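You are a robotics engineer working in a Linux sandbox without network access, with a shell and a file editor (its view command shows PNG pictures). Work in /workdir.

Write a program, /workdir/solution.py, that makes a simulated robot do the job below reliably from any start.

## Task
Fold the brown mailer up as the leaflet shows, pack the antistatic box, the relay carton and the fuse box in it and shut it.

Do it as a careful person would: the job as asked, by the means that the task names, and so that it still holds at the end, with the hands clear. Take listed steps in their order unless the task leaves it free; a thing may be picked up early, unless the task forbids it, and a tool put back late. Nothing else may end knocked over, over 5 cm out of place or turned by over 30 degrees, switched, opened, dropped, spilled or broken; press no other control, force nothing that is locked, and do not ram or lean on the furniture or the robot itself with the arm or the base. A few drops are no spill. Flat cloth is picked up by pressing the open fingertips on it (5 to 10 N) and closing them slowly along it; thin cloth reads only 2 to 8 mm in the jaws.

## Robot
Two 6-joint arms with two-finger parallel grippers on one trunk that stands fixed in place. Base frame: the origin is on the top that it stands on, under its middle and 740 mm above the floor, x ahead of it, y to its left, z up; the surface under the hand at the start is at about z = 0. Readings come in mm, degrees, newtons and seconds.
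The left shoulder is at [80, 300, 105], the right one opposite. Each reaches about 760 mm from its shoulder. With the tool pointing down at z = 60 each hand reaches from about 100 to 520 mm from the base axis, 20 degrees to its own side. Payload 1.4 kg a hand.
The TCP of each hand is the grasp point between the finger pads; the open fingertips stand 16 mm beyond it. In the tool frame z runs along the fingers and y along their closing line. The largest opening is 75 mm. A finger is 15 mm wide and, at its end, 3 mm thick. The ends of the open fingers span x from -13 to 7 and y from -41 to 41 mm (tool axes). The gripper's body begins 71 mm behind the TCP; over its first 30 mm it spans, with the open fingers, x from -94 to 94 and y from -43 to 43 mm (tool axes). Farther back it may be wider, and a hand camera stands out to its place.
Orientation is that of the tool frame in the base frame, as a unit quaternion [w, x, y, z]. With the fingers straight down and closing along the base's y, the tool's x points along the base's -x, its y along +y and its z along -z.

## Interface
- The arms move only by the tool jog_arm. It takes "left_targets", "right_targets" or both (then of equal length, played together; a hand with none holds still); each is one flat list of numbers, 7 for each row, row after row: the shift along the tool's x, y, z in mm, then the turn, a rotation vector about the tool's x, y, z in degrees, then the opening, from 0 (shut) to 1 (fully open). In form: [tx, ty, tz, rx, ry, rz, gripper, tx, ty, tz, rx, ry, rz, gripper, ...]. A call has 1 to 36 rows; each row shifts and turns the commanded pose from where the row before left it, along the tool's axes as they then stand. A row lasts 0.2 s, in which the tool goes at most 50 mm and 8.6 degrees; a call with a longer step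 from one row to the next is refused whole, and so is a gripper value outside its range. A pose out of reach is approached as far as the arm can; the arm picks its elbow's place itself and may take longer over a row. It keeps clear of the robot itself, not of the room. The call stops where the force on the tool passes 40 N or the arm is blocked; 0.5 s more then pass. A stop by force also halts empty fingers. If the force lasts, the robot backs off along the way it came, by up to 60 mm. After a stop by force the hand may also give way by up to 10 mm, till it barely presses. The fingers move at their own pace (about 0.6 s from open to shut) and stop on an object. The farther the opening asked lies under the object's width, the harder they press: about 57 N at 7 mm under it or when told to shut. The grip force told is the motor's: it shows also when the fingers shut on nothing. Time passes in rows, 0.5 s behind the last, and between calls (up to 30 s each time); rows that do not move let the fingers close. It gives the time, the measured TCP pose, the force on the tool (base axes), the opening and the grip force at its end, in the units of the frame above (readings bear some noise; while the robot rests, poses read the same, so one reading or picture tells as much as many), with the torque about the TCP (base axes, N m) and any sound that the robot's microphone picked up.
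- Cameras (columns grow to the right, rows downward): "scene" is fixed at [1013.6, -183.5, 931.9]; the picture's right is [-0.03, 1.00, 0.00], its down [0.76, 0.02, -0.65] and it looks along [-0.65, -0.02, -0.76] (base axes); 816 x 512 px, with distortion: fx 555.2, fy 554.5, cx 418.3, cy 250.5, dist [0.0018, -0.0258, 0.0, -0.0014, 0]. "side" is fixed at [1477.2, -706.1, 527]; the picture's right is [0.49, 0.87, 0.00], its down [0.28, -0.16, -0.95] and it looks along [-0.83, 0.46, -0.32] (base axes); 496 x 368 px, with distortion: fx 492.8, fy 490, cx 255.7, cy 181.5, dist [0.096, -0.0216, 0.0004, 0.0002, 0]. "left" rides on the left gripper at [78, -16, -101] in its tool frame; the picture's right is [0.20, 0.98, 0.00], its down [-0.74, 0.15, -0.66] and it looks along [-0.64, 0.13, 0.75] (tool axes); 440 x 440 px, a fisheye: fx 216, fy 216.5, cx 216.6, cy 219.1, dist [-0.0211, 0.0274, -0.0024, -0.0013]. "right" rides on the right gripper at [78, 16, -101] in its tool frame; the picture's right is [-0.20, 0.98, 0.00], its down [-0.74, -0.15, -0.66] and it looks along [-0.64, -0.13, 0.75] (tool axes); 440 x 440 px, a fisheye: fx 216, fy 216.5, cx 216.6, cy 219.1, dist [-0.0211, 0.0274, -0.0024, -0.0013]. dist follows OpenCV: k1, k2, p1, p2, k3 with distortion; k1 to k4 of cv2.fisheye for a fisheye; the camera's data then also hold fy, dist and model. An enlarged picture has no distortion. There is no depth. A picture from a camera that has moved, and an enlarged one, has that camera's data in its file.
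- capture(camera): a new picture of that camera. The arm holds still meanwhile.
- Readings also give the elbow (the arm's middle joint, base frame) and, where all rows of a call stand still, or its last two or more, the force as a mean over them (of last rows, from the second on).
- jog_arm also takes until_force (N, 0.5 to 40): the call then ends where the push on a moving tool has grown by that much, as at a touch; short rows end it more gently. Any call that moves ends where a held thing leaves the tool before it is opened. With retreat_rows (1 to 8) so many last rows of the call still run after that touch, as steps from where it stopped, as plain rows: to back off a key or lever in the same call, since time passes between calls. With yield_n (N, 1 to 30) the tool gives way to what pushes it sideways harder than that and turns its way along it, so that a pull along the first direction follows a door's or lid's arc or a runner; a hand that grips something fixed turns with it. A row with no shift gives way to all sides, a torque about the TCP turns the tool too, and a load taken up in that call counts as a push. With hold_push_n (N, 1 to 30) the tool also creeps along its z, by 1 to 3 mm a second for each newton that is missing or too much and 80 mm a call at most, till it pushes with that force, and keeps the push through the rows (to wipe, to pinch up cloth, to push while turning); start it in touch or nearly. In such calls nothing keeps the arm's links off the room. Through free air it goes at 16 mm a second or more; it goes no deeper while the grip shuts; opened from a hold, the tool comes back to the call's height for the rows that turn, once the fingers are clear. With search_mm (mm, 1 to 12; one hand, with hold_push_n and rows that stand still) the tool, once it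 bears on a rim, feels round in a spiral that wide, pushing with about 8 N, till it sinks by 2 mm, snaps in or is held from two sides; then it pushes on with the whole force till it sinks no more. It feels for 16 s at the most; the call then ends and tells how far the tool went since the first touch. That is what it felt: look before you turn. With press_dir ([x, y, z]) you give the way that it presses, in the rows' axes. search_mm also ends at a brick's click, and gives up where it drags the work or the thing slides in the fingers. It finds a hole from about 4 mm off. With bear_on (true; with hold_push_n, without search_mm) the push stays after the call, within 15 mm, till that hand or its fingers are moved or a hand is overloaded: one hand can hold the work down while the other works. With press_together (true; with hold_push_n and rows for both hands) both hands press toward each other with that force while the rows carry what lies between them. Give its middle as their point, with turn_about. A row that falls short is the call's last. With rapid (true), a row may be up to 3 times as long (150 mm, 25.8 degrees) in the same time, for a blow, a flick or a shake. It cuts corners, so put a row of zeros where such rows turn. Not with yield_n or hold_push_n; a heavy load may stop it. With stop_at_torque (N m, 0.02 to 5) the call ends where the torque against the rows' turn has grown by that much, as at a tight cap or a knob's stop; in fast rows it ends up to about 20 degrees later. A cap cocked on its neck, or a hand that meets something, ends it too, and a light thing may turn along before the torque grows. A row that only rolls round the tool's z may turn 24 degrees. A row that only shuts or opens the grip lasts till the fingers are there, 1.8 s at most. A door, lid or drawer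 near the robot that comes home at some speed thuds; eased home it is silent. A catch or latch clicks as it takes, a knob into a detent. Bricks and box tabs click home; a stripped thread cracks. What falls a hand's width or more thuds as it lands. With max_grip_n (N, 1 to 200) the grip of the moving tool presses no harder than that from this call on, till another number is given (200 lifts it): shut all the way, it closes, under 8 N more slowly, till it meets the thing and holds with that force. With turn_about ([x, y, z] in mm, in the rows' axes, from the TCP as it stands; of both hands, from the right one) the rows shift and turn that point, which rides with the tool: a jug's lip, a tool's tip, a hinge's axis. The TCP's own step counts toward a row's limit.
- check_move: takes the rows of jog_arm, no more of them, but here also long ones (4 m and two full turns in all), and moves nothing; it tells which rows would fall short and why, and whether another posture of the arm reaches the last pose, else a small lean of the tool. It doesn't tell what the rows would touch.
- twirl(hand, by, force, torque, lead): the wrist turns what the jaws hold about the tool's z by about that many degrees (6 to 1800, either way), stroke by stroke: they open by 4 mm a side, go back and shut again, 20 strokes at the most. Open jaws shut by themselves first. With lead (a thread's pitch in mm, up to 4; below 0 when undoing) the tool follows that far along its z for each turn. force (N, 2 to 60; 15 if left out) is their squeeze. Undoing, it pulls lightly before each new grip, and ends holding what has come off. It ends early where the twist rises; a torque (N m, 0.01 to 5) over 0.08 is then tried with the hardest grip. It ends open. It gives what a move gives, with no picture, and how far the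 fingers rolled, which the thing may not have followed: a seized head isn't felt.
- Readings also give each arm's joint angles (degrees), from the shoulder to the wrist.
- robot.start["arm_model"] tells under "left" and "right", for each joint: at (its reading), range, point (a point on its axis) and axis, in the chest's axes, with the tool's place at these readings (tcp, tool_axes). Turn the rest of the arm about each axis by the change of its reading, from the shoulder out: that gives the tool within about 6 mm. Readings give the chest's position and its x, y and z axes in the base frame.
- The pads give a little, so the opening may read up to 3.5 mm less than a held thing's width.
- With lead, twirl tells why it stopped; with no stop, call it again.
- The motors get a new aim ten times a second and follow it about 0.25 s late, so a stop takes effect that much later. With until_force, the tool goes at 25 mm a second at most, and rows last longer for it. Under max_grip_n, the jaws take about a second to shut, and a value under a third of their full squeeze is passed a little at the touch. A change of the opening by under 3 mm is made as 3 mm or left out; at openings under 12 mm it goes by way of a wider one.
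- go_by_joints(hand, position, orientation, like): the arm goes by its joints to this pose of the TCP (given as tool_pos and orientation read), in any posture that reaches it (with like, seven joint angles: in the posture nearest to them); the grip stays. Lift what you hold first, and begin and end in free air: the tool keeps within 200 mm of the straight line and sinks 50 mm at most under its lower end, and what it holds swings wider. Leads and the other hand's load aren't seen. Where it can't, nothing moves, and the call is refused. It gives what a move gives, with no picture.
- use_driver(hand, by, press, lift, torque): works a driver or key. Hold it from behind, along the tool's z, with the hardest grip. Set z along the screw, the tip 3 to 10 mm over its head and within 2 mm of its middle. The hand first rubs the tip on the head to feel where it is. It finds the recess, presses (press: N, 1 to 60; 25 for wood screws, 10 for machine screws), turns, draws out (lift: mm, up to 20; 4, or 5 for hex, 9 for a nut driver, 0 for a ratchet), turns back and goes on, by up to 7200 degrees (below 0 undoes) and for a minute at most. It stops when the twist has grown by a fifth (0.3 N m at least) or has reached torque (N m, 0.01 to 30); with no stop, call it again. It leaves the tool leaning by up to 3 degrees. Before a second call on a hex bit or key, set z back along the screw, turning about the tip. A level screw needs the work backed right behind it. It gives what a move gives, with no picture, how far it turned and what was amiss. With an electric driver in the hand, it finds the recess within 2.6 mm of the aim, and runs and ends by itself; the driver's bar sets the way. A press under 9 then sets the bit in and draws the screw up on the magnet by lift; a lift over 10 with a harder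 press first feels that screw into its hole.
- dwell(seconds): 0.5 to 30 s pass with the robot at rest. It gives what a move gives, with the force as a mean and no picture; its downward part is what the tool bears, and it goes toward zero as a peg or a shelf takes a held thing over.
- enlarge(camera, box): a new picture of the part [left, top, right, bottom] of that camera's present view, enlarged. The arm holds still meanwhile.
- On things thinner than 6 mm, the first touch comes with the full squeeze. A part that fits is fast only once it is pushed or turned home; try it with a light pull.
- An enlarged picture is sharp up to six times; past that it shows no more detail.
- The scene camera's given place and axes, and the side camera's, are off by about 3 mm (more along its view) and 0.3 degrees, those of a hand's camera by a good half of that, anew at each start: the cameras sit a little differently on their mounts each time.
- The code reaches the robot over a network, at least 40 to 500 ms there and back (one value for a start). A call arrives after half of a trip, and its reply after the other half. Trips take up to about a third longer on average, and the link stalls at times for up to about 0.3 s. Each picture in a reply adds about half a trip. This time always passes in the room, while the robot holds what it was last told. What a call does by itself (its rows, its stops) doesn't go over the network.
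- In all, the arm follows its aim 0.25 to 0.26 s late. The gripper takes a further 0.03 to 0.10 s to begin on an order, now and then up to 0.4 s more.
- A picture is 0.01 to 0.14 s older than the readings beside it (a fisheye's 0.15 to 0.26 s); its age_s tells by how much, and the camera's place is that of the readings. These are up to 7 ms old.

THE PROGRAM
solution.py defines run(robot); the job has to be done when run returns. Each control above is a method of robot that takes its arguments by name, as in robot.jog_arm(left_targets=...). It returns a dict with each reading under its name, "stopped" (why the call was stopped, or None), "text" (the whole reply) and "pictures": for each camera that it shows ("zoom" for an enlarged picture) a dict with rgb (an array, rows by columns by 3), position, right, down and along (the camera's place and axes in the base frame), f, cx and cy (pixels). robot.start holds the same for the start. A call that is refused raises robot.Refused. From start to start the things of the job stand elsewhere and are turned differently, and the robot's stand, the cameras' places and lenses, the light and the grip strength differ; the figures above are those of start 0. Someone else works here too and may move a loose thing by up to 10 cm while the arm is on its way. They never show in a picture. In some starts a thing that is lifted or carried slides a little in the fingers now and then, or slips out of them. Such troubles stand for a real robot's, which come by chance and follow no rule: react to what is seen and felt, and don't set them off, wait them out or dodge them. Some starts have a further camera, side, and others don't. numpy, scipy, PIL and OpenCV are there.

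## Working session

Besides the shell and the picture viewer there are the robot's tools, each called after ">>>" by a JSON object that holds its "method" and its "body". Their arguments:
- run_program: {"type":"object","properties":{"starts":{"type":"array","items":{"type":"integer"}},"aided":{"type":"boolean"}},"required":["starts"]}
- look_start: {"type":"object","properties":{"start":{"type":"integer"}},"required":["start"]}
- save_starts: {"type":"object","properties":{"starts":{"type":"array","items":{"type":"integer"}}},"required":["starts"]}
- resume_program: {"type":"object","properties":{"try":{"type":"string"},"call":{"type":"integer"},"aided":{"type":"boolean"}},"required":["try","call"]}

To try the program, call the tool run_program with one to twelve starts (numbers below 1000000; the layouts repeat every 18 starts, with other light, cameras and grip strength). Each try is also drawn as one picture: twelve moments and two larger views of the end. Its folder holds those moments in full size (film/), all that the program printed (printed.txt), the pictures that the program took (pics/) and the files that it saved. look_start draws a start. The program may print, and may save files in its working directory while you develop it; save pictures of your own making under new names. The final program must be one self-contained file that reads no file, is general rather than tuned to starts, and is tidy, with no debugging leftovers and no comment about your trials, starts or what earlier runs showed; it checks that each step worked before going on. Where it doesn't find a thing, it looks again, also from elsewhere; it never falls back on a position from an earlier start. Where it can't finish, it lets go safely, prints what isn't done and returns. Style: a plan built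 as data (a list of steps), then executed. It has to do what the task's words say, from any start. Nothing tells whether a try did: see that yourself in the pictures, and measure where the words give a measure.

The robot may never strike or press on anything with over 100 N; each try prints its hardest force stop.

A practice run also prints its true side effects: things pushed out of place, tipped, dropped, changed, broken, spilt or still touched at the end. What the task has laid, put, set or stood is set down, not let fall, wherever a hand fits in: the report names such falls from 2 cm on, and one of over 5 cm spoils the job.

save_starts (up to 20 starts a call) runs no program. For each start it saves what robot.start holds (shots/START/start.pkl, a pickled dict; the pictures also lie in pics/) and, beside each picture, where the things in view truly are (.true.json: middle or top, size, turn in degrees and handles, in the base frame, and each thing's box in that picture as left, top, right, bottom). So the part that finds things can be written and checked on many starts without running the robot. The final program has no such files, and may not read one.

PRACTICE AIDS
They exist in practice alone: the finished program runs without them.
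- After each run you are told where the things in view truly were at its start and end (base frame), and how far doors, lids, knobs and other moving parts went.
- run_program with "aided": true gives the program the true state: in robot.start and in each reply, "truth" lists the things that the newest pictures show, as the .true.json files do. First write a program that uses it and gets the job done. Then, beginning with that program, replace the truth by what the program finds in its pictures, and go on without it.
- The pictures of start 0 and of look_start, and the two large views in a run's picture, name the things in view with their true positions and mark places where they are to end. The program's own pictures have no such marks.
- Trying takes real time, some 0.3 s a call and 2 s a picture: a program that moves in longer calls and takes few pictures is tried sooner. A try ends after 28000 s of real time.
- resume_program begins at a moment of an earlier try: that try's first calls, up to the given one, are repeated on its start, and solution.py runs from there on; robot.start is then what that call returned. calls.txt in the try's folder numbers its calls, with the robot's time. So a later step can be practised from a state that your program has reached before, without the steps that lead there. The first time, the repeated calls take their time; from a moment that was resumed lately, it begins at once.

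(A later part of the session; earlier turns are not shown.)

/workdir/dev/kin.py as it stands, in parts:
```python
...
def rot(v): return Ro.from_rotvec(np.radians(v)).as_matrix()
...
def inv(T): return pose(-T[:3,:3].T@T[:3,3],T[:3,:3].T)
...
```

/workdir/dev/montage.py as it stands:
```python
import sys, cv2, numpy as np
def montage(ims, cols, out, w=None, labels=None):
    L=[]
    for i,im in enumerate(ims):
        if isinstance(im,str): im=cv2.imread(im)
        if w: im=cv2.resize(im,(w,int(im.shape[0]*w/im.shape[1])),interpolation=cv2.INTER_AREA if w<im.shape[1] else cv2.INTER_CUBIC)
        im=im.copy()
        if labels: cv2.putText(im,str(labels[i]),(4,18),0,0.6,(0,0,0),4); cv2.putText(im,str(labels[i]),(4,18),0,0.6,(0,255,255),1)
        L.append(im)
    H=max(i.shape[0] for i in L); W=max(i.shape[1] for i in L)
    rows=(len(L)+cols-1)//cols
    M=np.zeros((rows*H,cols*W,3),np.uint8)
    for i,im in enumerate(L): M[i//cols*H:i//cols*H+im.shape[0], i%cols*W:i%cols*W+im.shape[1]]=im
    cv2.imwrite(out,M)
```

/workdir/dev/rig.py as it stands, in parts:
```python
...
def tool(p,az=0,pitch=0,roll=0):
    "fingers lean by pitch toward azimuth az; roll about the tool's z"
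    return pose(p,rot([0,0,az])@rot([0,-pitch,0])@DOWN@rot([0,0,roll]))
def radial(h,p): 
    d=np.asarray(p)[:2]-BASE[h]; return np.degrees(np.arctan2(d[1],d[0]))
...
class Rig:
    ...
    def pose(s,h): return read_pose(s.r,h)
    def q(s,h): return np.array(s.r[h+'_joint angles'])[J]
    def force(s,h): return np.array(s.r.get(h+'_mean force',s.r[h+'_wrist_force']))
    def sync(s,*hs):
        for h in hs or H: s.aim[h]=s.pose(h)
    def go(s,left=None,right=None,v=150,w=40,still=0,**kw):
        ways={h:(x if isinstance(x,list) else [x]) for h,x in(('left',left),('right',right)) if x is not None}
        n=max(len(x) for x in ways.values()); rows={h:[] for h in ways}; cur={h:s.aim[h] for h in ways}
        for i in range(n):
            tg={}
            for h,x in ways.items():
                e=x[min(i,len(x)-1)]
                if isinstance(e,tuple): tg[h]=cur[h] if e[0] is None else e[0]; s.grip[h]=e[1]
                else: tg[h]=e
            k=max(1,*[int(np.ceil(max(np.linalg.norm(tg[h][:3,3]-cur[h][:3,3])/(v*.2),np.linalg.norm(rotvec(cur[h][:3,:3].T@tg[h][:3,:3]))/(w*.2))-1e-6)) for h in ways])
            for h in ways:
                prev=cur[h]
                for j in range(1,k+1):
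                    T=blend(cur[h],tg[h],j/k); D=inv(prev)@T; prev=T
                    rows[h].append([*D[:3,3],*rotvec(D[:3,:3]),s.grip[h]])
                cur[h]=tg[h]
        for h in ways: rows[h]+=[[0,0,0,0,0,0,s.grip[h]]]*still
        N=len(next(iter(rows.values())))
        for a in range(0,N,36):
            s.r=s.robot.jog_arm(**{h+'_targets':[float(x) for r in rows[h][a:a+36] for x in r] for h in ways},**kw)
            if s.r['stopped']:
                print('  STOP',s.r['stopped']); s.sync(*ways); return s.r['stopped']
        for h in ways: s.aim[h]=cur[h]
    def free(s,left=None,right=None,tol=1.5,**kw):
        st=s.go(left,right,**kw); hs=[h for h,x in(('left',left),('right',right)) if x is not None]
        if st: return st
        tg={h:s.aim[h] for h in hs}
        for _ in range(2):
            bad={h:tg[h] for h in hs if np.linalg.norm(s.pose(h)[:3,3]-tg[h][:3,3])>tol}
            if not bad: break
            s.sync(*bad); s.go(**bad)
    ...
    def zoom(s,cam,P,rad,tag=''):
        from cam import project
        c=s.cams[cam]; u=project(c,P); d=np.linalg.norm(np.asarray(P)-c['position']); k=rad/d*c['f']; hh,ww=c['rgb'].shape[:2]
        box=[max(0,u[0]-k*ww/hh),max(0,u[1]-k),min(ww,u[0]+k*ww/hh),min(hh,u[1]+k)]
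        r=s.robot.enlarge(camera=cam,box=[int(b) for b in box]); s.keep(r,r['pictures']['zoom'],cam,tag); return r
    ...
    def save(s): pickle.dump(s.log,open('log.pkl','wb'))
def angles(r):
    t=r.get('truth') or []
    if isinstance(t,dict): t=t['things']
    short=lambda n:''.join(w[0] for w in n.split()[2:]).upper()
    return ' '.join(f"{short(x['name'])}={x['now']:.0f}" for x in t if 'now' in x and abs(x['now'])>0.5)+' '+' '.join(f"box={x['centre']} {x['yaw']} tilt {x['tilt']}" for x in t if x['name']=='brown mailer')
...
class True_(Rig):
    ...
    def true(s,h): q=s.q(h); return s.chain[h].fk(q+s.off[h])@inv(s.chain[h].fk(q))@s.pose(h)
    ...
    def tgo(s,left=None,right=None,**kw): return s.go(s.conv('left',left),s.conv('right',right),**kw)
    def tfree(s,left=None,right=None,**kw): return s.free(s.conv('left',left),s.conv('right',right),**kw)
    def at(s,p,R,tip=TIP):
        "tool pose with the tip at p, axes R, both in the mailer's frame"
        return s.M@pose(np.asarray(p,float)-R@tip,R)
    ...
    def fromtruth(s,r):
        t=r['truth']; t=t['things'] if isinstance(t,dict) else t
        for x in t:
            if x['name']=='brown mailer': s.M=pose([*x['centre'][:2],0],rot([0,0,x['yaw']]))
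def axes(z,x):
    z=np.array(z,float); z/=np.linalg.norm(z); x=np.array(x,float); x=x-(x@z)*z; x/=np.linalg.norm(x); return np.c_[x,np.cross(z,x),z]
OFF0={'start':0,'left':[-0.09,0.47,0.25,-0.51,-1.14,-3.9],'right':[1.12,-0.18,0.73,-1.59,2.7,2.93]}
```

>>> {"method": "run_program", "body": {"starts": [0], "aided": true}}

```text
start 0: the program ran to its end; ended at 97 s after 82 calls; force stops 0; side effects: spares mailer is still touched; picture: runs/007_start0/film.png
truly, at the start (base frame, mm): brown mailer middle [294.0, -70.0, 2.0], turned 100.0 degrees; antistatic box middle [561.0, -452.0, 9.0], turned -44.0 degrees; brown mailer inside top [290.0, -71.0, 3.0], turned 100.0 degrees; relay carton middle [516.0, -112.0, 9.0], turned 39.0 degrees; fuse box middle [452.0, -293.0, 9.0], turned -65.0 degrees; brown mailer left inner wall middle [331.0, -283.0, 2.0], turned to 0.0 degrees (shut 90.0, open 0.0); brown mailer left wall top middle [325.0, -247.0, 2.0], turned to 0.0 degrees (shut 90.0, open 0.0); brown mailer left front ear middle [415.0, -186.0, 2.0], turned to -0.0 degrees (shut 90.0, open 0.0); brown mailer left outer wall middle [318.0, -210.0, 2.0], turned to 0.0 degrees (shut 90.0, open 0.0); brown mailer left back ear middle [219.0, -220.0, 2.0], turned to 0.0 degrees (shut 90.0, open 0.0); brown mailer right inner wall middle [257.0, 144.0, 2.0], turned to 0.0 degrees (shut 90.0, open 0.0); brown mailer right front ear middle [368.0, 80.0, 2.0], turned to -0.0 degrees (shut 90.0, open 0.0); brown mailer right wall top middle [263.0, 107.0, 2.0], turned to 0.0 degrees (shut 90.0, open 0.0); brown mailer front wall middle [393.0, -53.0, 2.0], turned to 0.0 degrees (shut 90.0, open 0.0); brown mailer right outer wall middle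 [269.0, 71.0, 2.0], turned to 0.0 degrees (shut 90.0, open 0.0); brown mailer left lid wing middle [117.0, -225.0, 2.0], turned to 0.0 degrees (shut 90.0, open 0.0)
truly, at the end (base frame, mm): brown mailer middle [294.0, -70.0, 2.0], turned 100.0 degrees; antistatic box middle [561.0, -452.0, 9.0], turned -44.0 degrees; brown mailer inside top [290.0, -71.0, 3.0], turned 100.0 degrees; relay carton middle [516.0, -112.0, 9.0], turned 39.0 degrees; fuse box middle [452.0, -293.0, 9.0], turned -65.0 degrees; brown mailer left front ear middle [415.0, -186.0, 2.0], turned to 0.3 degrees (shut 90.0, open 0.0); brown mailer right outer wall middle [269.0, 71.0, 2.0], turned to 0.0 degrees (shut 90.0, open 0.0); brown mailer back wall middle [195.0, -87.0, 2.0], turned to 0.0 degrees (shut 90.0, open 0.0); brown mailer left wall top middle [325.0, -247.0, 2.0], turned to 1.0 degrees (shut 90.0, open 0.0); brown mailer left inner wall middle [331.0, -283.0, 3.0], turned to 1.2 degrees (shut 90.0, open 0.0); brown mailer right back ear middle [173.0, 46.0, 2.0], turned to 0.0 degrees (shut 90.0, open 0.0); brown mailer left outer wall middle [318.0, -210.0, 2.0], turned to 0.0 degrees (shut 90.0, open 0.0); brown mailer right wall top middle [263.0, 107.0, 2.0], turned to -0.0 degrees (shut 90.0, open 0.0); brown mailer front wall middle [393.0, -53.0, 2.0], turned to 0.0 degrees (shut 90.0, open 0.0); brown mailer right front ear middle [368.0, 80.0, 2.0], turned to 0.0 degrees (shut 90.0, open 0.0); brown mailer right inner wall middle [256.0, 144.0, 2.0], turned to -0.0 degrees (shut 90.0, open 0.0)
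truly, parts that move: brown mailer left inner wall turns from 90 (shut) to 0 (open) degrees: 0 at the start, 0 to 2.6 on the way, 1.2 at the end; brown mailer left wall top turns from 90 (shut) to 0 (open) degrees: 0 at the start, 0 to 3 on the way, 1 at the end; brown mailer left front ear turns from 90 (shut) to 0 (open) degrees: -0 at the start, -0 to 10.9 on the way, 0.3 at the end; brown mailer left outer wall turns from 90 (shut) to 0 (open) degrees: 0 at the start, 0 to 5.6 on the way, 0 at the end; brown mailer left back ear turns from 90 (shut) to 0 (open) degrees: 0 at the start, 0 to 0 on the way, 0 at the end; brown mailer right inner wall turns from 90 (shut) to 0 (open) degrees: 0 at the start, 0 to 0 on the way, -0 at the end; brown mailer right front ear turns from 90 (shut) to 0 (open) degrees: -0 at the start, -0 to -0 on the way, 0 at the end; brown mailer right wall top turns from 90 (shut) to 0 (open) degrees: 0 at the start, 0 to 0 on the way, -0 at the end
```

```bash
cd /workdir; cat $(ls -d runs/* | tail -1)/out.txt | sed 's/ tilt 0//; s/\.0\b//g'
```

```text
held t=8.4 | l tip=[59.2 20.5  0.4] lag=[ 0.8 -0.5 11.6] F=[-2.3 -1.4 13.2] o=0 |  box=[294, -70, 2] 100
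== front straight edge, 22
  !!unreachable right [ 455.1 -102.5   66. ] 0 [25.1 55.3 36.8 87.9 90.  15.1]
  down: d=-5 z=60.2 Fn=-8.2 Fz=-1.3  box=[294, -70, 2] 100
  in: d=-5.1 z=59.9 Fn=1.8 Fz=0.8  box=[294, -70, 2] 100
  z2: d=-2.8 z=64.4 Fn=6.4 Fz=1.9  box=[294, -70, 2] 100
  z7: d=-2.3 z=68.8 Fn=-1.4 Fz=-0.2  box=[294, -70, 2] 100
  z12: d=-1.6 z=72.7 Fn=-1.3 Fz=-1.4  box=[294, -70, 2] 100
  z17: d=-2.5 z=77.7 Fn=0.6 Fz=-0.4  box=[294, -70, 2] 100
  z22: d=-2.7 z=77.9 Fn=0.1 Fz=-0.5  box=[294, -70, 2] 100
  z28: d=-1.5 z=79.4 Fn=3.2 Fz=0.8  box=[294, -70, 2] 100
  !!unreachable right [ 458. -102.   66.] 0 [25.  57.  33.7 89.4 90.  15. ]
  off: d=-1.7 z=79.5 Fn=0.9 Fz=-0.8  box=[294, -70, 2] 100
== inner wall spatula 10
  down: d=13 z=-2.4 Fn=-0.5 Fz=4  box=[294, -70, 2] 100
  in: d=-1.2 z=-2.8 Fn=3.5 Fz=1.4  box=[294, -70, 2] 100
  z2: d=-1.4 z=-1.3 Fn=4.2 Fz=-1  box=[294, -70, 2] 100
  z7: d=-1.6 z=3.8 Fn=3.3 Fz=-2.4 LOW=2 box=[294, -70, 2] 100
  z12: d=-1.7 z=8.4 Fn=1.8 Fz=-1.7 LIW=1 LWT=1 LOW=3 box=[294, -70, 2] 100
  z17: d=-2.3 z=13.6 Fn=2.8 Fz=-0.2 LIW=2 LWT=2 LOW=4 box=[294, -70, 2] 100
  z22: d=-2.6 z=18.2 Fn=1.9 Fz=-0.7 LIW=3 LWT=3 LOW=6 box=[294, -70, 2] 100
  z28: d=-9.7 z=24.8 Fn=0.6 Fz=0.1 LIW=1 LWT=1 box=[294, -70, 2] 100
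  off: d=18.4 z=47 Fn=-0.3 Fz=-1.2 LIW=1 LWT=1 box=[294, -70, 2] 100
== inner wall spatula 35
  down: d=11.8 z=-0.7 Fn=1.4 Fz=5.9 LIW=1 LWT=1 box=[294, -70, 2] 100
  in: d=1.2 z=-0.8 Fn=6.9 Fz=6 LIW=1 LWT=1 box=[294, -70, 2] 100
  z2: d=-2.3 z=0.2 Fn=2.5 Fz=-0.1 LIW=1 LWT=1 box=[294, -70, 2] 100
  z7: d=-2.4 z=0.6 Fn=3 Fz=-1 LIW=1 LWT=1 box=[294, -70, 2] 100
  z12: d=-2.6 z=3.9 Fn=3.3 Fz=-1.1 LIW=1 LWT=1 LOW=2 box=[294, -70, 2] 100
  z17: d=-2.6 z=8.5 Fn=1.9 Fz=-1.3 LIW=1 LWT=1 LOW=3 box=[294, -70, 2] 100
  z22: d=-10.1 z=16.1 Fn=0.3 Fz=-0.5 LIW=1 LWT=1 box=[294, -70, 2] 100
  z28: d=-12.1 z=22.2 Fn=0 Fz=-0.8 LIW=1 LWT=1 box=[294, -70, 2] 100
  off: d=14.2 z=45.7 Fn=-0.1 Fz=-1.1 LIW=1 LWT=1 box=[294, -70, 2] 100
== inner wall spatula 55
  !!unreachable right [ 339.2 -317.5   89.9] 0 [-22.6  36.9  83.5  97.2  46.4 -48.1]
  !!unreachable right [ 339.2 -317.5   51.9] 0 [-22.6  39.9  87.7  90.   46.4 -48.1]
  !!unreachable right [ 339.2 -317.5   32.9] 0 [-22.6  41.7  89.2  86.6  46.4 -48.1]
  down: d=14.2 z=12.8 Fn=-0.1 Fz=1.4 LIW=1 LWT=1 box=[294, -70, 2] 100
  in: d=-12.4 z=8.5 Fn=2.3 Fz=-0.2 LIW=1 LWT=1 box=[294, -70, 2] 100
  z2: d=-13.4 z=13.6 Fn=0.1 Fz=-0.5 LIW=1 LWT=1 box=[294, -70, 2] 100
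  z7: d=-14.4 z=18.6 Fn=0.1 Fz=-0.1 LIW=1 LWT=1 box=[294, -70, 2] 100
  z12: d=-14.5 z=23.4 Fn=-0.7 Fz=0.1 LIW=1 LWT=1 box=[294, -70, 2] 100
  z17: d=-15.6 z=28.4 Fn=-0.2 Fz=-1 LIW=1 LWT=1 box=[294, -70, 2] 100
  !!unreachable right [ 334.3 -289.9   61.9] 0 [-18.8  35.2  92.5  86.8  44.1 -43.8]
  z22: d=-15.8 z=33.4 Fn=0.1 Fz=0.2 LIW=1 LWT=1 box=[294, -70, 2] 100
  !!unreachable right [ 334.3 -289.9   67.9] 0 [-18.8  34.7  91.9  88.   44.1 -43.8]
  z28: d=-17.3 z=39.1 Fn=0.2 Fz=-0.3 LIW=1 LWT=1 box=[294, -70, 2] 100
  !!unreachable right [ 339.7 -320.5   67.9] 0 [-23.   38.9  85.4  93.5  46.6 -48.5]
  !!unreachable right [ 339.7 -320.5   89.9] 0 [-23.   37.3  82.9  97.7  46.6 -48.5]
  off: d=-5.7 z=44.8 Fn=4.3 Fz=0 LIW=1 LWT=1 box=[294, -70, 2] 100
== ear shut side 0
  down: d=13 z=-3.2 Fn=0.3 Fz=5.1 LWT=1 LIW=1 box=[294, -70, 2] 100
  in: d=0.8 z=-2.8 Fn=3.3 Fz=0.8 LWT=1 LIW=1 box=[294, -70, 2] 100
  z2: d=0.6 z=-0.9 Fn=3.2 Fz=-0.6 LFE=2 LWT=1 LIW=1 box=[294, -70, 2] 100
  z7: d=0.6 z=3 Fn=3 Fz=-0.2 LFE=5 LWT=1 LIW=1 box=[294, -70, 2] 100
  z12: d=0.1 z=5.2 Fn=2.6 Fz=-1.5 LFE=7 LWT=1 LIW=1 box=[294, -70, 2] 100
  z17: d=-0.4 z=9.5 Fn=1.5 Fz=-1.9 LFE=11 LWT=1 LIW=1 box=[294, -70, 2] 100
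  z22: d=-8.3 z=14.5 Fn=0 Fz=-0.5 LWT=1 LIW=1 box=[294, -70, 2] 100
  z28: d=-8.4 z=21.1 Fn=-0.3 Fz=-0.9 LWT=1 LIW=1 box=[294, -70, 2] 100
  off: d=17.8 z=43.1 Fn=-0.1 Fz=-1.6 LWT=1 LIW=1 box=[294, -70, 2] 100
== ear shut side 30
  down: d=11.6 z=-2.3 Fn=0.3 Fz=4.7 LWT=1 LIW=1 box=[294, -70, 2] 100
  in: d=-0.7 z=-2 Fn=5.8 Fz=4.4 LWT=1 LIW=1 box=[294, -70, 2] 100
  z2: d=-0.9 z=-1.2 Fn=3.4 Fz=1.2 LWT=1 LIW=1 box=[294, -70, 2] 100
  z7: d=-1 z=-0.7 Fn=2.3 Fz=-1.2 LWT=1 LIW=1 box=[294, -70, 2] 100
  z12: d=-7.7 z=4.4 Fn=1.7 Fz=-1.3 LWT=1 LIW=1 box=[294, -70, 2] 100
  z17: d=-9 z=8 Fn=-0.5 Fz=-0.9 LWT=1 LIW=1 box=[294, -70, 2] 100
  z22: d=-8.9 z=13.4 Fn=-0.2 Fz=-0.2 LWT=1 LIW=1 box=[294, -70, 2] 100
  z28: d=-9.4 z=19.6 Fn=1.1 Fz=0.2 LWT=1 LIW=1 box=[294, -70, 2] 100
  off: d=16.9 z=41.5 Fn=0.3 Fz=-1 LWT=1 LIW=1 box=[294, -70, 2] 100
```

```bash
cd /workdir; cat > solution.py <<'E'
import sys; sys.path.insert(0,'/workdir/dev')
from rig import *
def run(robot):
    out=open('out.txt','w'); sys.stdout=out
    g=True_(robot,OFF0); g.M=pose([293.7,-70.2,0],rot([0,0,99.9]))
    RL=axes([0,0,-1],[1,0.7,0])
    g.tfree(left=[(g.at([40,10,90],RL),1),g.at([40,10,12],RL)],right=g.at([-200,-60,90],axes([0,0,-1],[0,1,0])))
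    g.tgo(left=g.at([40,10,-12],RL),still=2,v=40); g.tell('pressed','left',look=True,rad=300)
    M0=g.M; g.M=pose([240,-40,0],rot([0,0,90]))
    g.tgo(left=g.at([40,10,-12],RL),still=2,v=40); g.tell('dragged','left')
    g.tgo(left=g.at([40,10,30],RL)); g.fromtruth(g.r); g.sync()
    g.tfree(left=(g.at([75,35,12],RL),0))
    g.go(left=g.aim['left'],still=12,hold_push_n=20,bear_on=True); g.tell('held','left',look=True,rad=300)
    g.fromtruth(g.r)
    e=np.array([-60,-134,0.]); n=np.array([0,-1.,0]); Z=np.array([0,0,1.]); t=np.array([1.,0,0]); op=0.6; w=op*75/2+1.5
    R0=axes([0,0.05,-1],-n); sg=np.sign(R0[:,1]@t); tA=np.array([7,sg*w,16]); tB=np.array([7,-sg*w,16])
    def P(dA,zA,dB,zB):
        a=e+n*dA+Z*zA; dd=dB-dA; dz=zB-zA; b=a+n*dd+Z*dz-t*np.sqrt(4*w*w-dd*dd-dz*dz); y=sg*(a-b)/(2*w); z=R0[:,2]-(R0[:,2]@y)*y; z/=np.linalg.norm(z)
        return g.at(a,np.c_[np.cross(y,z),y,z],tA)
    def tell(tag):
        T=inv(g.M)@g.true('right'); p=T[:3,3]+T[:3,:3]@tA-e; q=T[:3,3]+T[:3,:3]@tB-e; F=g.M[:3,:3].T@g.force('right')
        print(f"  {tag}: A d={p@n:.1f} z={p[2]:.1f} B d={q@n:.1f} z={q[2]:.1f} Fn={F@n:.1f} Fz={F[2]:.1f} {angles(g.r)}")
    g.tfree(right=[(P(12,50,18,50),op),P(12,12,18,12)])
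    for a in[(12,-7,18,-7),(-22,-5,-16,-5),(-22,6,-16,-3),(-22,15,-16,-1),(-22,15,-25,-1),(-20,15,-34,-1),(-14,18,-28,6),(-14,25,-24,20),(-20,30,-20,30)]:
        g.tgo(right=P(*a),still=1,v=40,w=20); tell(a)
    g.zoom('side',g.M[:3,3],150)
    # push to angles and let go
    Rv=axes([0,0,-1],-n)
    def tipat(th,r=45):
        th=np.radians(th); return g.at([-60,-66.6-r*np.cos(th)-2*np.sin(th),1.5+r*np.sin(th)-2*np.cos(th)],Rv,np.array([7,0,16.]))
    def face(th): return g.at([-60,-66.6-67*np.cos(np.radians(th))-2,max(5,67*np.sin(np.radians(th))-25)],Rv,np.array([7,0,16.]))
    for top in(45,70,90,110,130,150,170):
        way=[face(a) for a in range(45,min(top,90)+1,5)]+[tipat(a) for a in range(100,top+1,10)]
        g.tgo(right=way,v=60,still=2); g.tell(f'to {top}','right')
        back=[tipat(a) for a in range(top-10,99,-10)]+[face(a) for a in range(min(top,90),0,-10)]
        g.tgo(right=back,v=60,still=2); g.tell(f'   back','right')
        if top in(90,170): g.zoom('side',g.M[:3,3],150)
    robot.dwell(seconds=20); g.tell('later',look=True)
    g.save(); out.close()
E
```

```text
(no output)
```

>>> {"method": "run_program", "body": {"starts": [0], "aided": true}}

```text
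start 0: the program ran to its end; ended at 88 s after 41 calls; force stops 0; side effects: spares mailer is still touched; picture: runs/008_start0/film.png
truly, at the start (base frame, mm): brown mailer middle [294.0, -70.0, 2.0], turned 100.0 degrees; antistatic box middle [561.0, -452.0, 9.0], turned -44.0 degrees; brown mailer inside top [290.0, -71.0, 3.0], turned 100.0 degrees; relay carton middle [516.0, -112.0, 9.0], turned 39.0 degrees; fuse box middle [452.0, -293.0, 9.0], turned -65.0 degrees; brown mailer left inner wall middle [331.0, -283.0, 2.0], turned to 0.0 degrees (shut 90.0, open 0.0); brown mailer left wall top middle [325.0, -247.0, 2.0], turned to 0.0 degrees (shut 90.0, open 0.0); brown mailer left front ear middle [415.0, -186.0, 2.0], turned to -0.0 degrees (shut 90.0, open 0.0); brown mailer left outer wall middle [318.0, -210.0, 2.0], turned to 0.0 degrees (shut 90.0, open 0.0); brown mailer left back ear middle [219.0, -220.0, 2.0], turned to 0.0 degrees (shut 90.0, open 0.0); brown mailer right inner wall middle [257.0, 144.0, 2.0], turned to 0.0 degrees (shut 90.0, open 0.0); brown mailer right front ear middle [368.0, 80.0, 2.0], turned to -0.0 degrees (shut 90.0, open 0.0); brown mailer right wall top middle [263.0, 107.0, 2.0], turned to 0.0 degrees (shut 90.0, open 0.0); brown mailer front wall middle [393.0, -53.0, 2.0], turned to 0.0 degrees (shut 90.0, open 0.0); brown mailer right outer wall middle [269.0, 71.0, 2.0], turned to 0.0 degrees (shut 90.0, open 0.0); brown mailer left lid wing middle [117.0, -225.0, 2.0], turned to 0.0 degrees (shut 90.0, open 0.0)
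truly, at the end (base frame, mm): brown mailer middle [273.0, -66.0, 2.0], turned 97.0 degrees; antistatic box middle [561.0, -452.0, 9.0], turned -44.0 degrees; brown mailer inside top [269.0, -66.0, 3.0], turned 97.0 degrees; relay carton middle [522.0, -112.0, 9.0], turned 38.0 degrees; fuse box middle [452.0, -293.0, 9.0], turned -65.0 degrees; brown mailer right outer wall middle [256.0, 76.0, 2.0], turned to 0.0 degrees (shut 90.0, open 0.0); brown mailer right back ear middle [159.0, 57.0, 2.0], turned to 0.0 degrees (shut 90.0, open 0.0); brown mailer back wall middle [173.0, -77.0, 2.0], turned to 0.0 degrees (shut 90.0, open 0.0); brown mailer right wall top middle [252.0, 113.0, 2.0], turned to -0.0 degrees (shut 90.0, open 0.0); brown mailer right front ear middle [356.0, 80.0, 2.0], turned to -0.0 degrees (shut 90.0, open 0.0); brown mailer right inner wall middle [248.0, 149.0, 2.0], turned to -0.0 degrees (shut 90.0, open 0.0); brown mailer front wall middle [372.0, -54.0, 2.0], turned to 0.7 degrees (shut 90.0, open 0.0); brown mailer left front ear middle [386.0, -189.0, 2.0], turned to -0.0 degrees (shut 90.0, open 0.0); brown mailer right lid wing middle [59.0, 33.0, 2.0], turned to 0.0 degrees (shut 90.0, open 0.0); brown mailer left outer wall middle [289.0, -207.0, 2.0], turned to 0.0 degrees (shut 90.0, open 0.0); brown mailer lid middle [74.0, -89.0, 2.0], turned to -0.0 degrees (shut 90.0, open 0.0)
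truly, parts that move: brown mailer left inner wall turns from 90 (shut) to 0 (open) degrees: 0 at the start, 0 to 0 on the way, 0 at the end; brown mailer left wall top turns from 90 (shut) to 0 (open) degrees: 0 at the start, 0 to 0 on the way, 0 at the end; brown mailer left front ear turns from 90 (shut) to 0 (open) degrees: -0 at the start, -0 to -0 on the way, -0 at the end; brown mailer left outer wall turns from 90 (shut) to 0 (open) degrees: 0 at the start, 0 to 0 on the way, 0 at the end; brown mailer left back ear turns from 90 (shut) to 0 (open) degrees: 0 at the start, 0 to 0 on the way, 0 at the end; brown mailer right inner wall turns from 90 (shut) to 0 (open) degrees: 0 at the start, 0 to 0 on the way, -0 at the end; brown mailer right front ear turns from 90 (shut) to 0 (open) degrees: -0 at the start, -0 to -0 on the way, -0 at the end; brown mailer right wall top turns from 90 (shut) to 0 (open) degrees: 0 at the start, 0 to 0 on the way, -0 at the end
```

```bash
cd /workdir; cat $(ls -d runs/* | tail -1)/out.txt | sed 's/ tilt 0//; s/\.0\b//g'
```

```text
pressed t=7 | l tip=[38.6  9.6  1.9] lag=[  1.1   0.2 -13.9] F=[-4.9 -1.3  9.3] o=74.8 |  box=[294, -70, 2] 100
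dragged t=9.9 | l tip=[ 17.  -11.    2.2] lag=[ 21.4  19.8 -14.4] F=[-3.7 -4.1  7.3] o=75.1 |  box=[277, -63, 2] 99
held t=15.8 | l tip=[73.2 34.8  0.9] lag=[ 1.5  0.1 11.1] F=[-1.8 -0.5 13.2] o=0 |  box=[277, -63, 2] 99
  !!unreachable right [ 444.8 -120.3   65.6] 0 [24.1 53.  41.8 88.1 89.6  7.9]
  (12, -7, 18, -7): A d=11.2 z=-1.9 B d=17 z=-1.9 Fn=-2.5 Fz=3.9  box=[277, -63, 2] 99
  (-22, -5, -16, -5): A d=3.7 z=-2.2 B d=9.9 z=-2.2 Fn=5.3 Fz=4.1  box=[277, -63, 2] 99
  (-22, 6, -16, -3): A d=-7.5 z=6.5 B d=-0.9 z=-1.9 Fn=6.3 Fz=0.8 FW=1 box=[276, -63, 2] 99
  (-22, 15, -16, -1): A d=-8 z=13.2 B d=-1 z=-1.9 Fn=1.1 Fz=0.2 FW=1 box=[276, -63, 2] 99
  (-22, 15, -25, -1): A d=-0.5 z=14.3 B d=-1.7 z=-1.9 Fn=5.8 Fz=1.5 FW=1 box=[276, -63, 2] 99
  (-20, 15, -34, -1): A d=7.9 z=14.7 B d=-4 z=-2.6 Fn=3.9 Fz=0.7 FW=1 box=[275, -64, 2] 98
  (-14, 18, -28, 6): A d=3.8 z=13.4 B d=-9.2 z=1.1 Fn=0.7 Fz=-1.7 FW=3 box=[273, -66, 2] 97
  (-14, 25, -24, 20): A d=-15.2 z=24 B d=-25.4 z=18.6 Fn=-0.8 Fz=-0.4 FW=1 box=[273, -66, 2] 97
  (-20, 30, -20, 30): A d=-21.4 z=28 B d=-21.7 z=27.9 Fn=-1.1 Fz=0.6 FW=1 box=[273, -66, 2] 97
to 45 t=33.3 | r tip=[ -72.3 -118.3   25.4] lag=[12.  -2.5 -3.1] F=[ 0.8 -0.9 -0.1] o=44.9 | FW=1 box=[273, -66, 2] 97
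   back t=35.3 | r tip=[ -69.3 -136.9    7.3] lag=[ 9.2 -3.5 -2.5] F=[-0.9  3.8 -0.6] o=44.9 | FW=1 box=[273, -66, 2] 97
to 70 t=36.9 | r tip=[ -72.2 -117.5   23. ] lag=[12.4 21.2 15. ] F=[ 0.5 -2.  -1.4] o=44.9 | FW=1 box=[273, -66, 2] 97
   back t=39.3 | r tip=[ -70.3 -150.1   -2.2] lag=[10.2 10.8  7.1] F=[-0.3  5.7  1.2] o=44.9 | FW=1 box=[273, -66, 2] 97
to 90 t=41.7 | r tip=[ -72.6 -116.1   22.4] lag=[13.1 42.8 19.6] F=[ 0.4 -3.6  1. ] o=44.9 | FW=1 box=[273, -66, 2] 97
   back t=44.5 | r tip=[ -70.  -171.8   -1.8] lag=[10.4 32.3  6.7] F=[-0.2  6.8  2.5] o=44.9 | FW=1 box=[273, -66, 2] 97
to 110 t=47.9 | r tip=[ -72.8 -115.2   23.6] lag=[13.5 57.4 20.9] F=[ 0.3 -2.9  0.1] o=44.9 | FW=1 box=[273, -66, 2] 97
   back t=50.9 | r tip=[ -70.6 -185.4    3.5] lag=[11.4 45.3  1.6] F=[0.8 1.2 6. ] o=44.9 | FW=1 box=[273, -66, 2] 97
to 130 t=54.5 | r tip=[ -73.1 -115.    23.8] lag=[14.  71.  13.7] F=[ 0.6 -2.  -0.3] o=44.9 | FW=1 box=[273, -66, 2] 97
   back t=56.7 | r tip=[ -71.1 -176.1   21.8] lag=[ 11.8  35.8 -16.8] F=[0.1 1.6 0.1] o=44.9 | FW=1 box=[273, -66, 2] 97
to 150 t=60.4 | r tip=[ -76.3 -107.8   58.7] lag=[ 17.4  73.5 -32.8] F=[-1.5 -4.2  0. ] o=44.9 | FW=1 box=[273, -66, 2] 97
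   back t=62.2 | r tip=[ -71.8 -130.9   80.4] lag=[ 11.6  -9.6 -75.5] F=[-0.   1.2  0. ] o=44.9 | FW=1 box=[273, -66, 2] 97
to 170 t=65.6 | r tip=[-74.4 -59.2 118.8] lag=[  14.9   30.6 -107.5] F=[ 0.2 -3.4  0.6] o=44.9 | FW=1 box=[273, -66, 2] 97
   back t=66.6 | r tip=[-74.3 -59.9 125.9] lag=[  13.   -80.7 -121.3] F=[ 0.3  0.4 -0.7] o=44.9 | FW=1 box=[273, -66, 2] 97
later t=66.6 | FW=1 box=[273, -66, 2] 97
```

```bash
cd /workdir; cat runs/008_start0/calls.txt | sed -n 24,34p | cut -c1-250; python3 -c "
import sys,glob; sys.path.insert(0,'dev')
from montage import *
f=sorted(glob.glob('runs/008_start0/pics/*zoom*.png'))
montage([f[1],f[3],f[5]],3,'out/m1.png',w=600)
"
```

```text
24 33.3 s jog_arm
25 35.3 s jog_arm
26 36.9 s jog_arm
27 39.3 s jog_arm
28 41.7 s jog_arm
29 44.5 s jog_arm
30 44.6 s enlarge
31 47.9 s jog_arm
32 50.9 s jog_arm
33 54.5 s jog_arm
34 56.7 s jog_arm
```

View /workdir/out/m1.png

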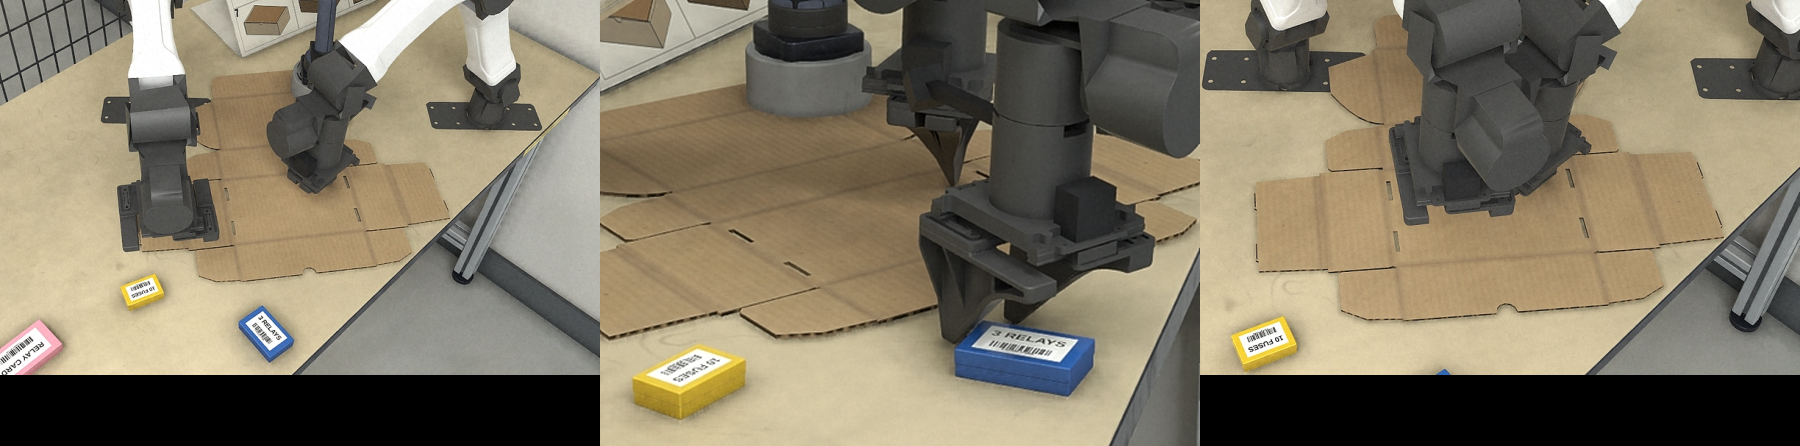

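```bash
cd /workdir; python3 - <<'E'
s=open('dev/rig.py').read()
s=s.replace("""            if s.r['stopped']:
                print""","""            extra=[l for l in s.r['text'].split('\\n') if not l.startswith(('t:','left_','right_','chest','truth')) and 'joints allow' not in l]
            if extra: print('  NOTE',' / '.join(extra)[:300])
            if s.r['stopped']:
                print""")
open('dev/rig.py','w').write(s)
E
cat > solution.py <<'E'
import sys; sys.path.insert(0,'/workdir/dev')
from rig import *
def run(robot):
    out=open('out.txt','w'); sys.stdout=out
    g=True_(robot,OFF0); g.M=pose([293.7,-70.2,0],rot([0,0,99.9]))
    RL=axes([-0.45,-0.25,-1],[1,0.7,0]); TL=np.array([7,0,16.])
    g.tfree(left=[(g.at([85,30,90],RL,TL),0),g.at([85,30,10],RL,TL)],right=g.at([-200,-60,90],axes([0,0,-1],[0,1,0])))
    g.tgo(left=g.at([85,30,-28],RL,TL),still=2,v=60); g.tell('held','left',look=True,rad=300)
    g.fromtruth(g.r)
    X=-90; Rv=axes([0,0,-1],[0,1,0]); tA=np.array([7,0,16.])
    def pol(th,r,off=0): th=np.radians(th); return g.at([X,-66.6-r*np.cos(th)-off*np.sin(th),1.5+r*np.sin(th)-off*np.cos(th)],Rv,tA)
    g.tfree(right=[(g.at([X,-146,40],Rv,tA),0),g.at([X,-146,10],Rv,tA)])
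    g.tgo(right=g.at([X,-144,-6],Rv,tA),still=2,v=40); g.tell('down','right')
    g.tgo(right=g.at([X,-112,-4],Rv,tA),still=1,v=60); g.tell('in','right')
    for th in(15,30,45,60):
        g.tgo(right=[pol(a,46) for a in(th-10,th-5,th)],v=60); g.tell(f'arc {th}','right')
    g.zoom('side',g.M[:3,3],150)
    g.tgo(right=[pol(60,80),g.at([X,-160,65],Rv,tA)],v=100,still=2); g.tell('off','right',look='side')
    g.save(); out.close()
E
```

```text
(no output)
```

>>> {"method": "run_program", "body": {"starts": [0], "aided": true}}

```text
start 0: the program ran to its end; ended at 20 s after 17 calls; force stops 0; side effects: spares mailer is still touched; picture: runs/009_start0/film.png
truly, at the start (base frame, mm): brown mailer middle [294.0, -70.0, 2.0], turned 100.0 degrees; antistatic box middle [561.0, -452.0, 9.0], turned -44.0 degrees; brown mailer inside top [290.0, -71.0, 3.0], turned 100.0 degrees; relay carton middle [516.0, -112.0, 9.0], turned 39.0 degrees; fuse box middle [452.0, -293.0, 9.0], turned -65.0 degrees; brown mailer left inner wall middle [331.0, -283.0, 2.0], turned to 0.0 degrees (shut 90.0, open 0.0); brown mailer left wall top middle [325.0, -247.0, 2.0], turned to 0.0 degrees (shut 90.0, open 0.0); brown mailer left front ear middle [415.0, -186.0, 2.0], turned to -0.0 degrees (shut 90.0, open 0.0); brown mailer left outer wall middle [318.0, -210.0, 2.0], turned to 0.0 degrees (shut 90.0, open 0.0); brown mailer left back ear middle [219.0, -220.0, 2.0], turned to 0.0 degrees (shut 90.0, open 0.0); brown mailer right inner wall middle [257.0, 144.0, 2.0], turned to 0.0 degrees (shut 90.0, open 0.0); brown mailer right front ear middle [368.0, 80.0, 2.0], turned to -0.0 degrees (shut 90.0, open 0.0); brown mailer right wall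 top middle [263.0, 107.0, 2.0], turned to 0.0 degrees (shut 90.0, open 0.0); brown mailer front wall middle [393.0, -53.0, 2.0], turned to 0.0 degrees (shut 90.0, open 0.0); brown mailer right outer wall middle [269.0, 71.0, 2.0], turned to 0.0 degrees (shut 90.0, open 0.0); brown mailer left lid wing middle [117.0, -225.0, 2.0], turned to 0.0 degrees (shut 90.0, open 0.0)
truly, at the end (base frame, mm): brown mailer middle [297.0, -85.0, 2.0], turned 97.0 degrees; antistatic box middle [561.0, -452.0, 9.0], turned -44.0 degrees; brown mailer inside top [293.0, -86.0, 3.0], turned 97.0 degrees; relay carton middle [516.0, -112.0, 9.0], turned 39.0 degrees; fuse box middle [452.0, -293.0, 9.0], turned -65.0 degrees; brown mailer right outer wall middle [280.0, 56.0, 2.0], turned to 0.0 degrees (shut 90.0, open 0.0); brown mailer right back ear middle [182.0, 37.0, 2.0], turned to 0.0 degrees (shut 90.0, open 0.0); brown mailer right wall top middle [275.0, 93.0, 2.0], turned to 0.0 degrees (shut 90.0, open 0.0); brown mailer left front ear middle [412.0, -207.0, 2.0], turned to -0.0 degrees (shut 90.0, open 0.0); brown mailer back wall middle [197.0, -98.0, 2.0], turned to 0.0 degrees (shut 90.0, open 0.0); brown mailer front wall middle [397.0, -73.0, 2.0], turned to 0.9 degrees (shut 90.0, open 0.0); brown mailer right inner wall middle [271.0, 130.0, 2.0], turned to -0.0 degrees (shut 90.0, open 0.0); brown mailer right front ear middle [379.0, 61.0, 2.0], turned to 0.0 degrees (shut 90.0, open 0.0); brown mailer right lid wing middle [83.0, 12.0, 2.0], turned to 0.0 degrees (shut 90.0, open 0.0); brown mailer left outer wall middle [315.0, -227.0, 2.0], turned to 0.0 degrees (shut 90.0, open 0.0); brown mailer lid middle [99.0, -110.0, 2.0], turned to -0.0 degrees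 (shut 90.0, open 0.0)
truly, parts that move: brown mailer left inner wall turns from 90 (shut) to 0 (open) degrees: 0 at the start, 0 to 0 on the way, -0 at the end; brown mailer left wall top turns from 90 (shut) to 0 (open) degrees: 0 at the start, 0 to 0 on the way, -0 at the end; brown mailer left front ear turns from 90 (shut) to 0 (open) degrees: -0 at the start, -0 to -0 on the way, -0 at the end; brown mailer left outer wall turns from 90 (shut) to 0 (open) degrees: 0 at the start, 0 to 0 on the way, 0 at the end; brown mailer left back ear turns from 90 (shut) to 0 (open) degrees: 0 at the start, 0 to 0 on the way, 0 at the end; brown mailer right inner wall turns from 90 (shut) to 0 (open) degrees: 0 at the start, 0 to 0 on the way, -0 at the end; brown mailer right front ear turns from 90 (shut) to 0 (open) degrees: -0 at the start, -0 to -0 on the way, 0 at the end; brown mailer right wall top turns from 90 (shut) to 0 (open) degrees: 0 at the start, 0 to 0 on the way, 0 at the end
```

```bash
cd /workdir; cat > dev/o.sh <<'E'
cat $(ls -d /workdir/runs/* | tail -1)/out.txt | sed 's/ tilt 0//; s/\.0\b//g; s/  */ /g'
E
chmod +x dev/o.sh; dev/o.sh
```

```text
held t=6.9 | l tip=[65.9 22.2 3.1] lag=[ 13.8 4.3 -28.3] F=[ 4.6 1.5 14.3] o=0 | box=[301, -82, 2] 99
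down t=12.1 | r tip=[ -89.8 -149.4 -2.5] lag=[-0.2 -0.1 -3.5] F=[ 0.8 -4.7 4.8] o=0 | box=[301, -82, 2] 99
in t=13.5 | r tip=[ -89. -140.4 -2.3] lag=[-0.3 21.5 -1.4] F=[-0.1 -4.7 3. ] o=0 | box=[301, -82, 2] 99
arc 15 t=14.7 | r tip=[ -94.3 -121.3 7. ] lag=[4.1 4.6 6.6] F=[-0.1 -1.1 -2.1] o=0 | FW=1 box=[297, -85, 2] 97
arc 30 t=15.9 | r tip=[ -95.1 -114. 18.4] lag=[4.7 2.1 6.2] F=[-0. -1.5 -1.7] o=0 | FW=1 box=[297, -85, 2] 97
arc 45 t=17.1 | r tip=[ -94.6 -106.6 28.3] lag=[4.3 2. 5.9] F=[ 0.2 -2.7 -0.3] o=0 | FW=1 box=[297, -85, 2] 97
arc 60 t=18.3 | r tip=[-94. -97.1 36.8] lag=[3.7 2. 4.6] F=[ 0.6 -6.3 -0.2] o=0 | FW=1 box=[297, -85, 2] 97
 !!unreachable right [ 480. -144.8 81. ] 1.5 [ 19.3 67.2 9.9 102.7 90. 10.3]
 NOTE right hand out of reach, approached as far as the arm can: row 5 (row 5: joint 4 at its end (1 is at the shoulder); short by 19 mm and 0 degrees)
off t=20 | r tip=[ -91.2 -145.4 64.5] lag=[ 0.3 -17.9 -0.6] F=[-1.1 2.1 -1.6] o=0 | FW=1 box=[297, -85, 2] 97
```

```bash
cd /workdir; cat > solution.py <<'E'
import sys; sys.path.insert(0,'/workdir/dev')
from rig import *
def run(robot):
    out=open('out.txt','w'); sys.stdout=out
    g=True_(robot,OFF0); g.M=pose([293.7,-70.2,0],rot([0,0,99.9]))
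    rec=[]
    h='right'; g.go(left=tool([250,420,150],30,15))
    for P,pitch,roll in(([380,-400,16],0,0),([330,-420,16],25,60)):
        T=tool(P,radial(h,P),pitch,roll); g.free(right=[(pose([0,0,60])@T,0),pose([0,0,10])@T]); g.sync(h); T=pose([0,0,-10])@g.aim[h]
        for d,rv in[((0,0,-10),0),((0,0,-20),0),((0,0,-30),0),((12,0,-30),0),((-12,0,-30),0),((0,20,-30),0),((0,-20,-30),0),((0,0,-30),(0,0,8)),((0,0,-30),(0,0,-8)),((0,0,-30),(8,0,0)),((0,0,-30),(0,8,0)),((0,0,-10),0),((0,0,10),0),((0,0,30),0),((0,0,15),0)]:
            A=pose(T[:3,3]+d,rot(np.zeros(3)+rv)@T[:3,:3]); g.go(right=A,still=3,v=60)
            rec.append(dict(aim=A,r={k:v for k,v in g.r.items() if k not in('pictures','truth')},P=P))
        g.go(right=pose([0,0,70])@T)
    pickle.dump(rec,open('stiff.pkl','wb'))
    # drag to the edge with the right hand
    g.sync(); RR=axes([0,0,-1],[-1,0.6,0])
    g.tfree(right=[(g.at([-20,0,70],RR),1),g.at([-20,0,12],RR)])
    g.tgo(right=g.at([-20,0,-14],RR),still=2,v=40); g.tell('pressed','right',look=True,rad=300)
    g.M=pose([293.7+20,-70.2+75,0],rot([0,0,99.9]))
    g.tgo(right=g.at([-20,0,-14],RR),still=2,v=40); g.tell('dragged','right')
    g.fromtruth(g.r); g.sync(); g.go(right=pose([0,0,40])@g.aim['right'])
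    g.tfree(right=(g.at([-70,20,12],RR),0)); g.tgo(right=g.at([-70,20,-22],RR),still=2,v=40); g.tell('held','right',look=True,rad=300); g.fromtruth(g.r)
    g.save(); out.close()
E
```

```text
(no output)
```

>>> {"method": "run_program", "body": {"starts": [0], "aided": true}}

```text
start 0: the program ran to its end; ended at 76 s after 50 calls; force stops 2, the hardest at 40 N; side effects: spares mailer is still touched; picture: runs/010_start0/film.png
truly, at the start (base frame, mm): brown mailer middle [294.0, -70.0, 2.0], turned 100.0 degrees; antistatic box middle [561.0, -452.0, 9.0], turned -44.0 degrees; brown mailer inside top [290.0, -71.0, 3.0], turned 100.0 degrees; relay carton middle [516.0, -112.0, 9.0], turned 39.0 degrees; fuse box middle [452.0, -293.0, 9.0], turned -65.0 degrees; brown mailer left inner wall middle [331.0, -283.0, 2.0], turned to 0.0 degrees (shut 90.0, open 0.0); brown mailer left wall top middle [325.0, -247.0, 2.0], turned to 0.0 degrees (shut 90.0, open 0.0); brown mailer left front ear middle [415.0, -186.0, 2.0], turned to -0.0 degrees (shut 90.0, open 0.0); brown mailer left outer wall middle [318.0, -210.0, 2.0], turned to 0.0 degrees (shut 90.0, open 0.0); brown mailer left back ear middle [219.0, -220.0, 2.0], turned to 0.0 degrees (shut 90.0, open 0.0); brown mailer right inner wall middle [257.0, 144.0, 2.0], turned to 0.0 degrees (shut 90.0, open 0.0); brown mailer right front ear middle [368.0, 80.0, 2.0], turned to -0.0 degrees (shut 90.0, open 0.0); brown mailer right wall top middle [263.0, 107.0, 2.0], turned to 0.0 degrees (shut 90.0, open 0.0); brown mailer front wall middle [393.0, -53.0, 2.0], turned to 0.0 degrees (shut 90.0, open 0.0); brown mailer right outer wall middle [269.0, 71.0, 2.0],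 turned to 0.0 degrees (shut 90.0, open 0.0); brown mailer left lid wing middle [117.0, -225.0, 2.0], turned to 0.0 degrees (shut 90.0, open 0.0)
truly, at the end (base frame, mm): brown mailer middle [301.0, -41.0, 2.0], turned 100.0 degrees; antistatic box middle [561.0, -452.0, 9.0], turned -44.0 degrees; brown mailer inside top [297.0, -42.0, 3.0], turned 100.0 degrees; relay carton middle [516.0, -112.0, 9.0], turned 39.0 degrees; fuse box middle [452.0, -293.0, 9.0], turned -65.0 degrees; brown mailer left outer wall middle [327.0, -181.0, 2.0], turned to 0.1 degrees (shut 90.0, open 0.0); brown mailer back wall middle [202.0, -59.0, 2.0], turned to 0.0 degrees (shut 90.0, open 0.0); brown mailer left back ear middle [228.0, -192.0, 2.0], turned to 0.0 degrees (shut 90.0, open 0.0); brown mailer left wall top middle [334.0, -218.0, 2.0], turned to 0.0 degrees (shut 90.0, open 0.0); brown mailer front wall middle [400.0, -23.0, 2.0], turned to 0.1 degrees (shut 90.0, open 0.0); brown mailer left front ear middle [423.0, -156.0, 2.0], turned to 0.0 degrees (shut 90.0, open 0.0); brown mailer left inner wall middle [340.0, -254.0, 2.0], turned to 0.0 degrees (shut 90.0, open 0.0); brown mailer left lid wing middle [126.0, -198.0, 2.0], turned to 0.0 degrees (shut 90.0, open 0.0); brown mailer lid middle [105.0, -77.0, 2.0], turned to -0.0 degrees (shut 90.0, open 0.0); brown mailer right outer wall middle [275.0, 99.0, 2.0], turned to 0.0 degrees (shut 90.0, open 0.0); brown mailer right back ear middle [179.0, 74.0, 2.0], turned to 0.0 degrees (shut 90.0, open 0.0)
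truly, parts that move: brown mailer left inner wall turns from 90 (shut) to 0 (open) degrees: 0 at the start, 0 to 0 on the way, 0 at the end; brown mailer left wall top turns from 90 (shut) to 0 (open) degrees: 0 at the start, 0 to 0 on the way, 0 at the end; brown mailer left front ear turns from 90 (shut) to 0 (open) degrees: -0 at the start, -0 to -0 on the way, 0 at the end; brown mailer left outer wall turns from 90 (shut) to 0 (open) degrees: 0 at the start, 0 to 0.1 on the way, 0.1 at the end; brown mailer left back ear turns from 90 (shut) to 0 (open) degrees: 0 at the start, 0 to 0 on the way, 0 at the end; brown mailer right inner wall turns from 90 (shut) to 0 (open) degrees: 0 at the start, 0 to 0 on the way, -0 at the end; brown mailer right front ear turns from 90 (shut) to 0 (open) degrees: -0 at the start, -0 to -0 on the way, 0 at the end; brown mailer right wall top turns from 90 (shut) to 0 (open) degrees: 0 at the start, 0 to 0 on the way, -0 at the end
```

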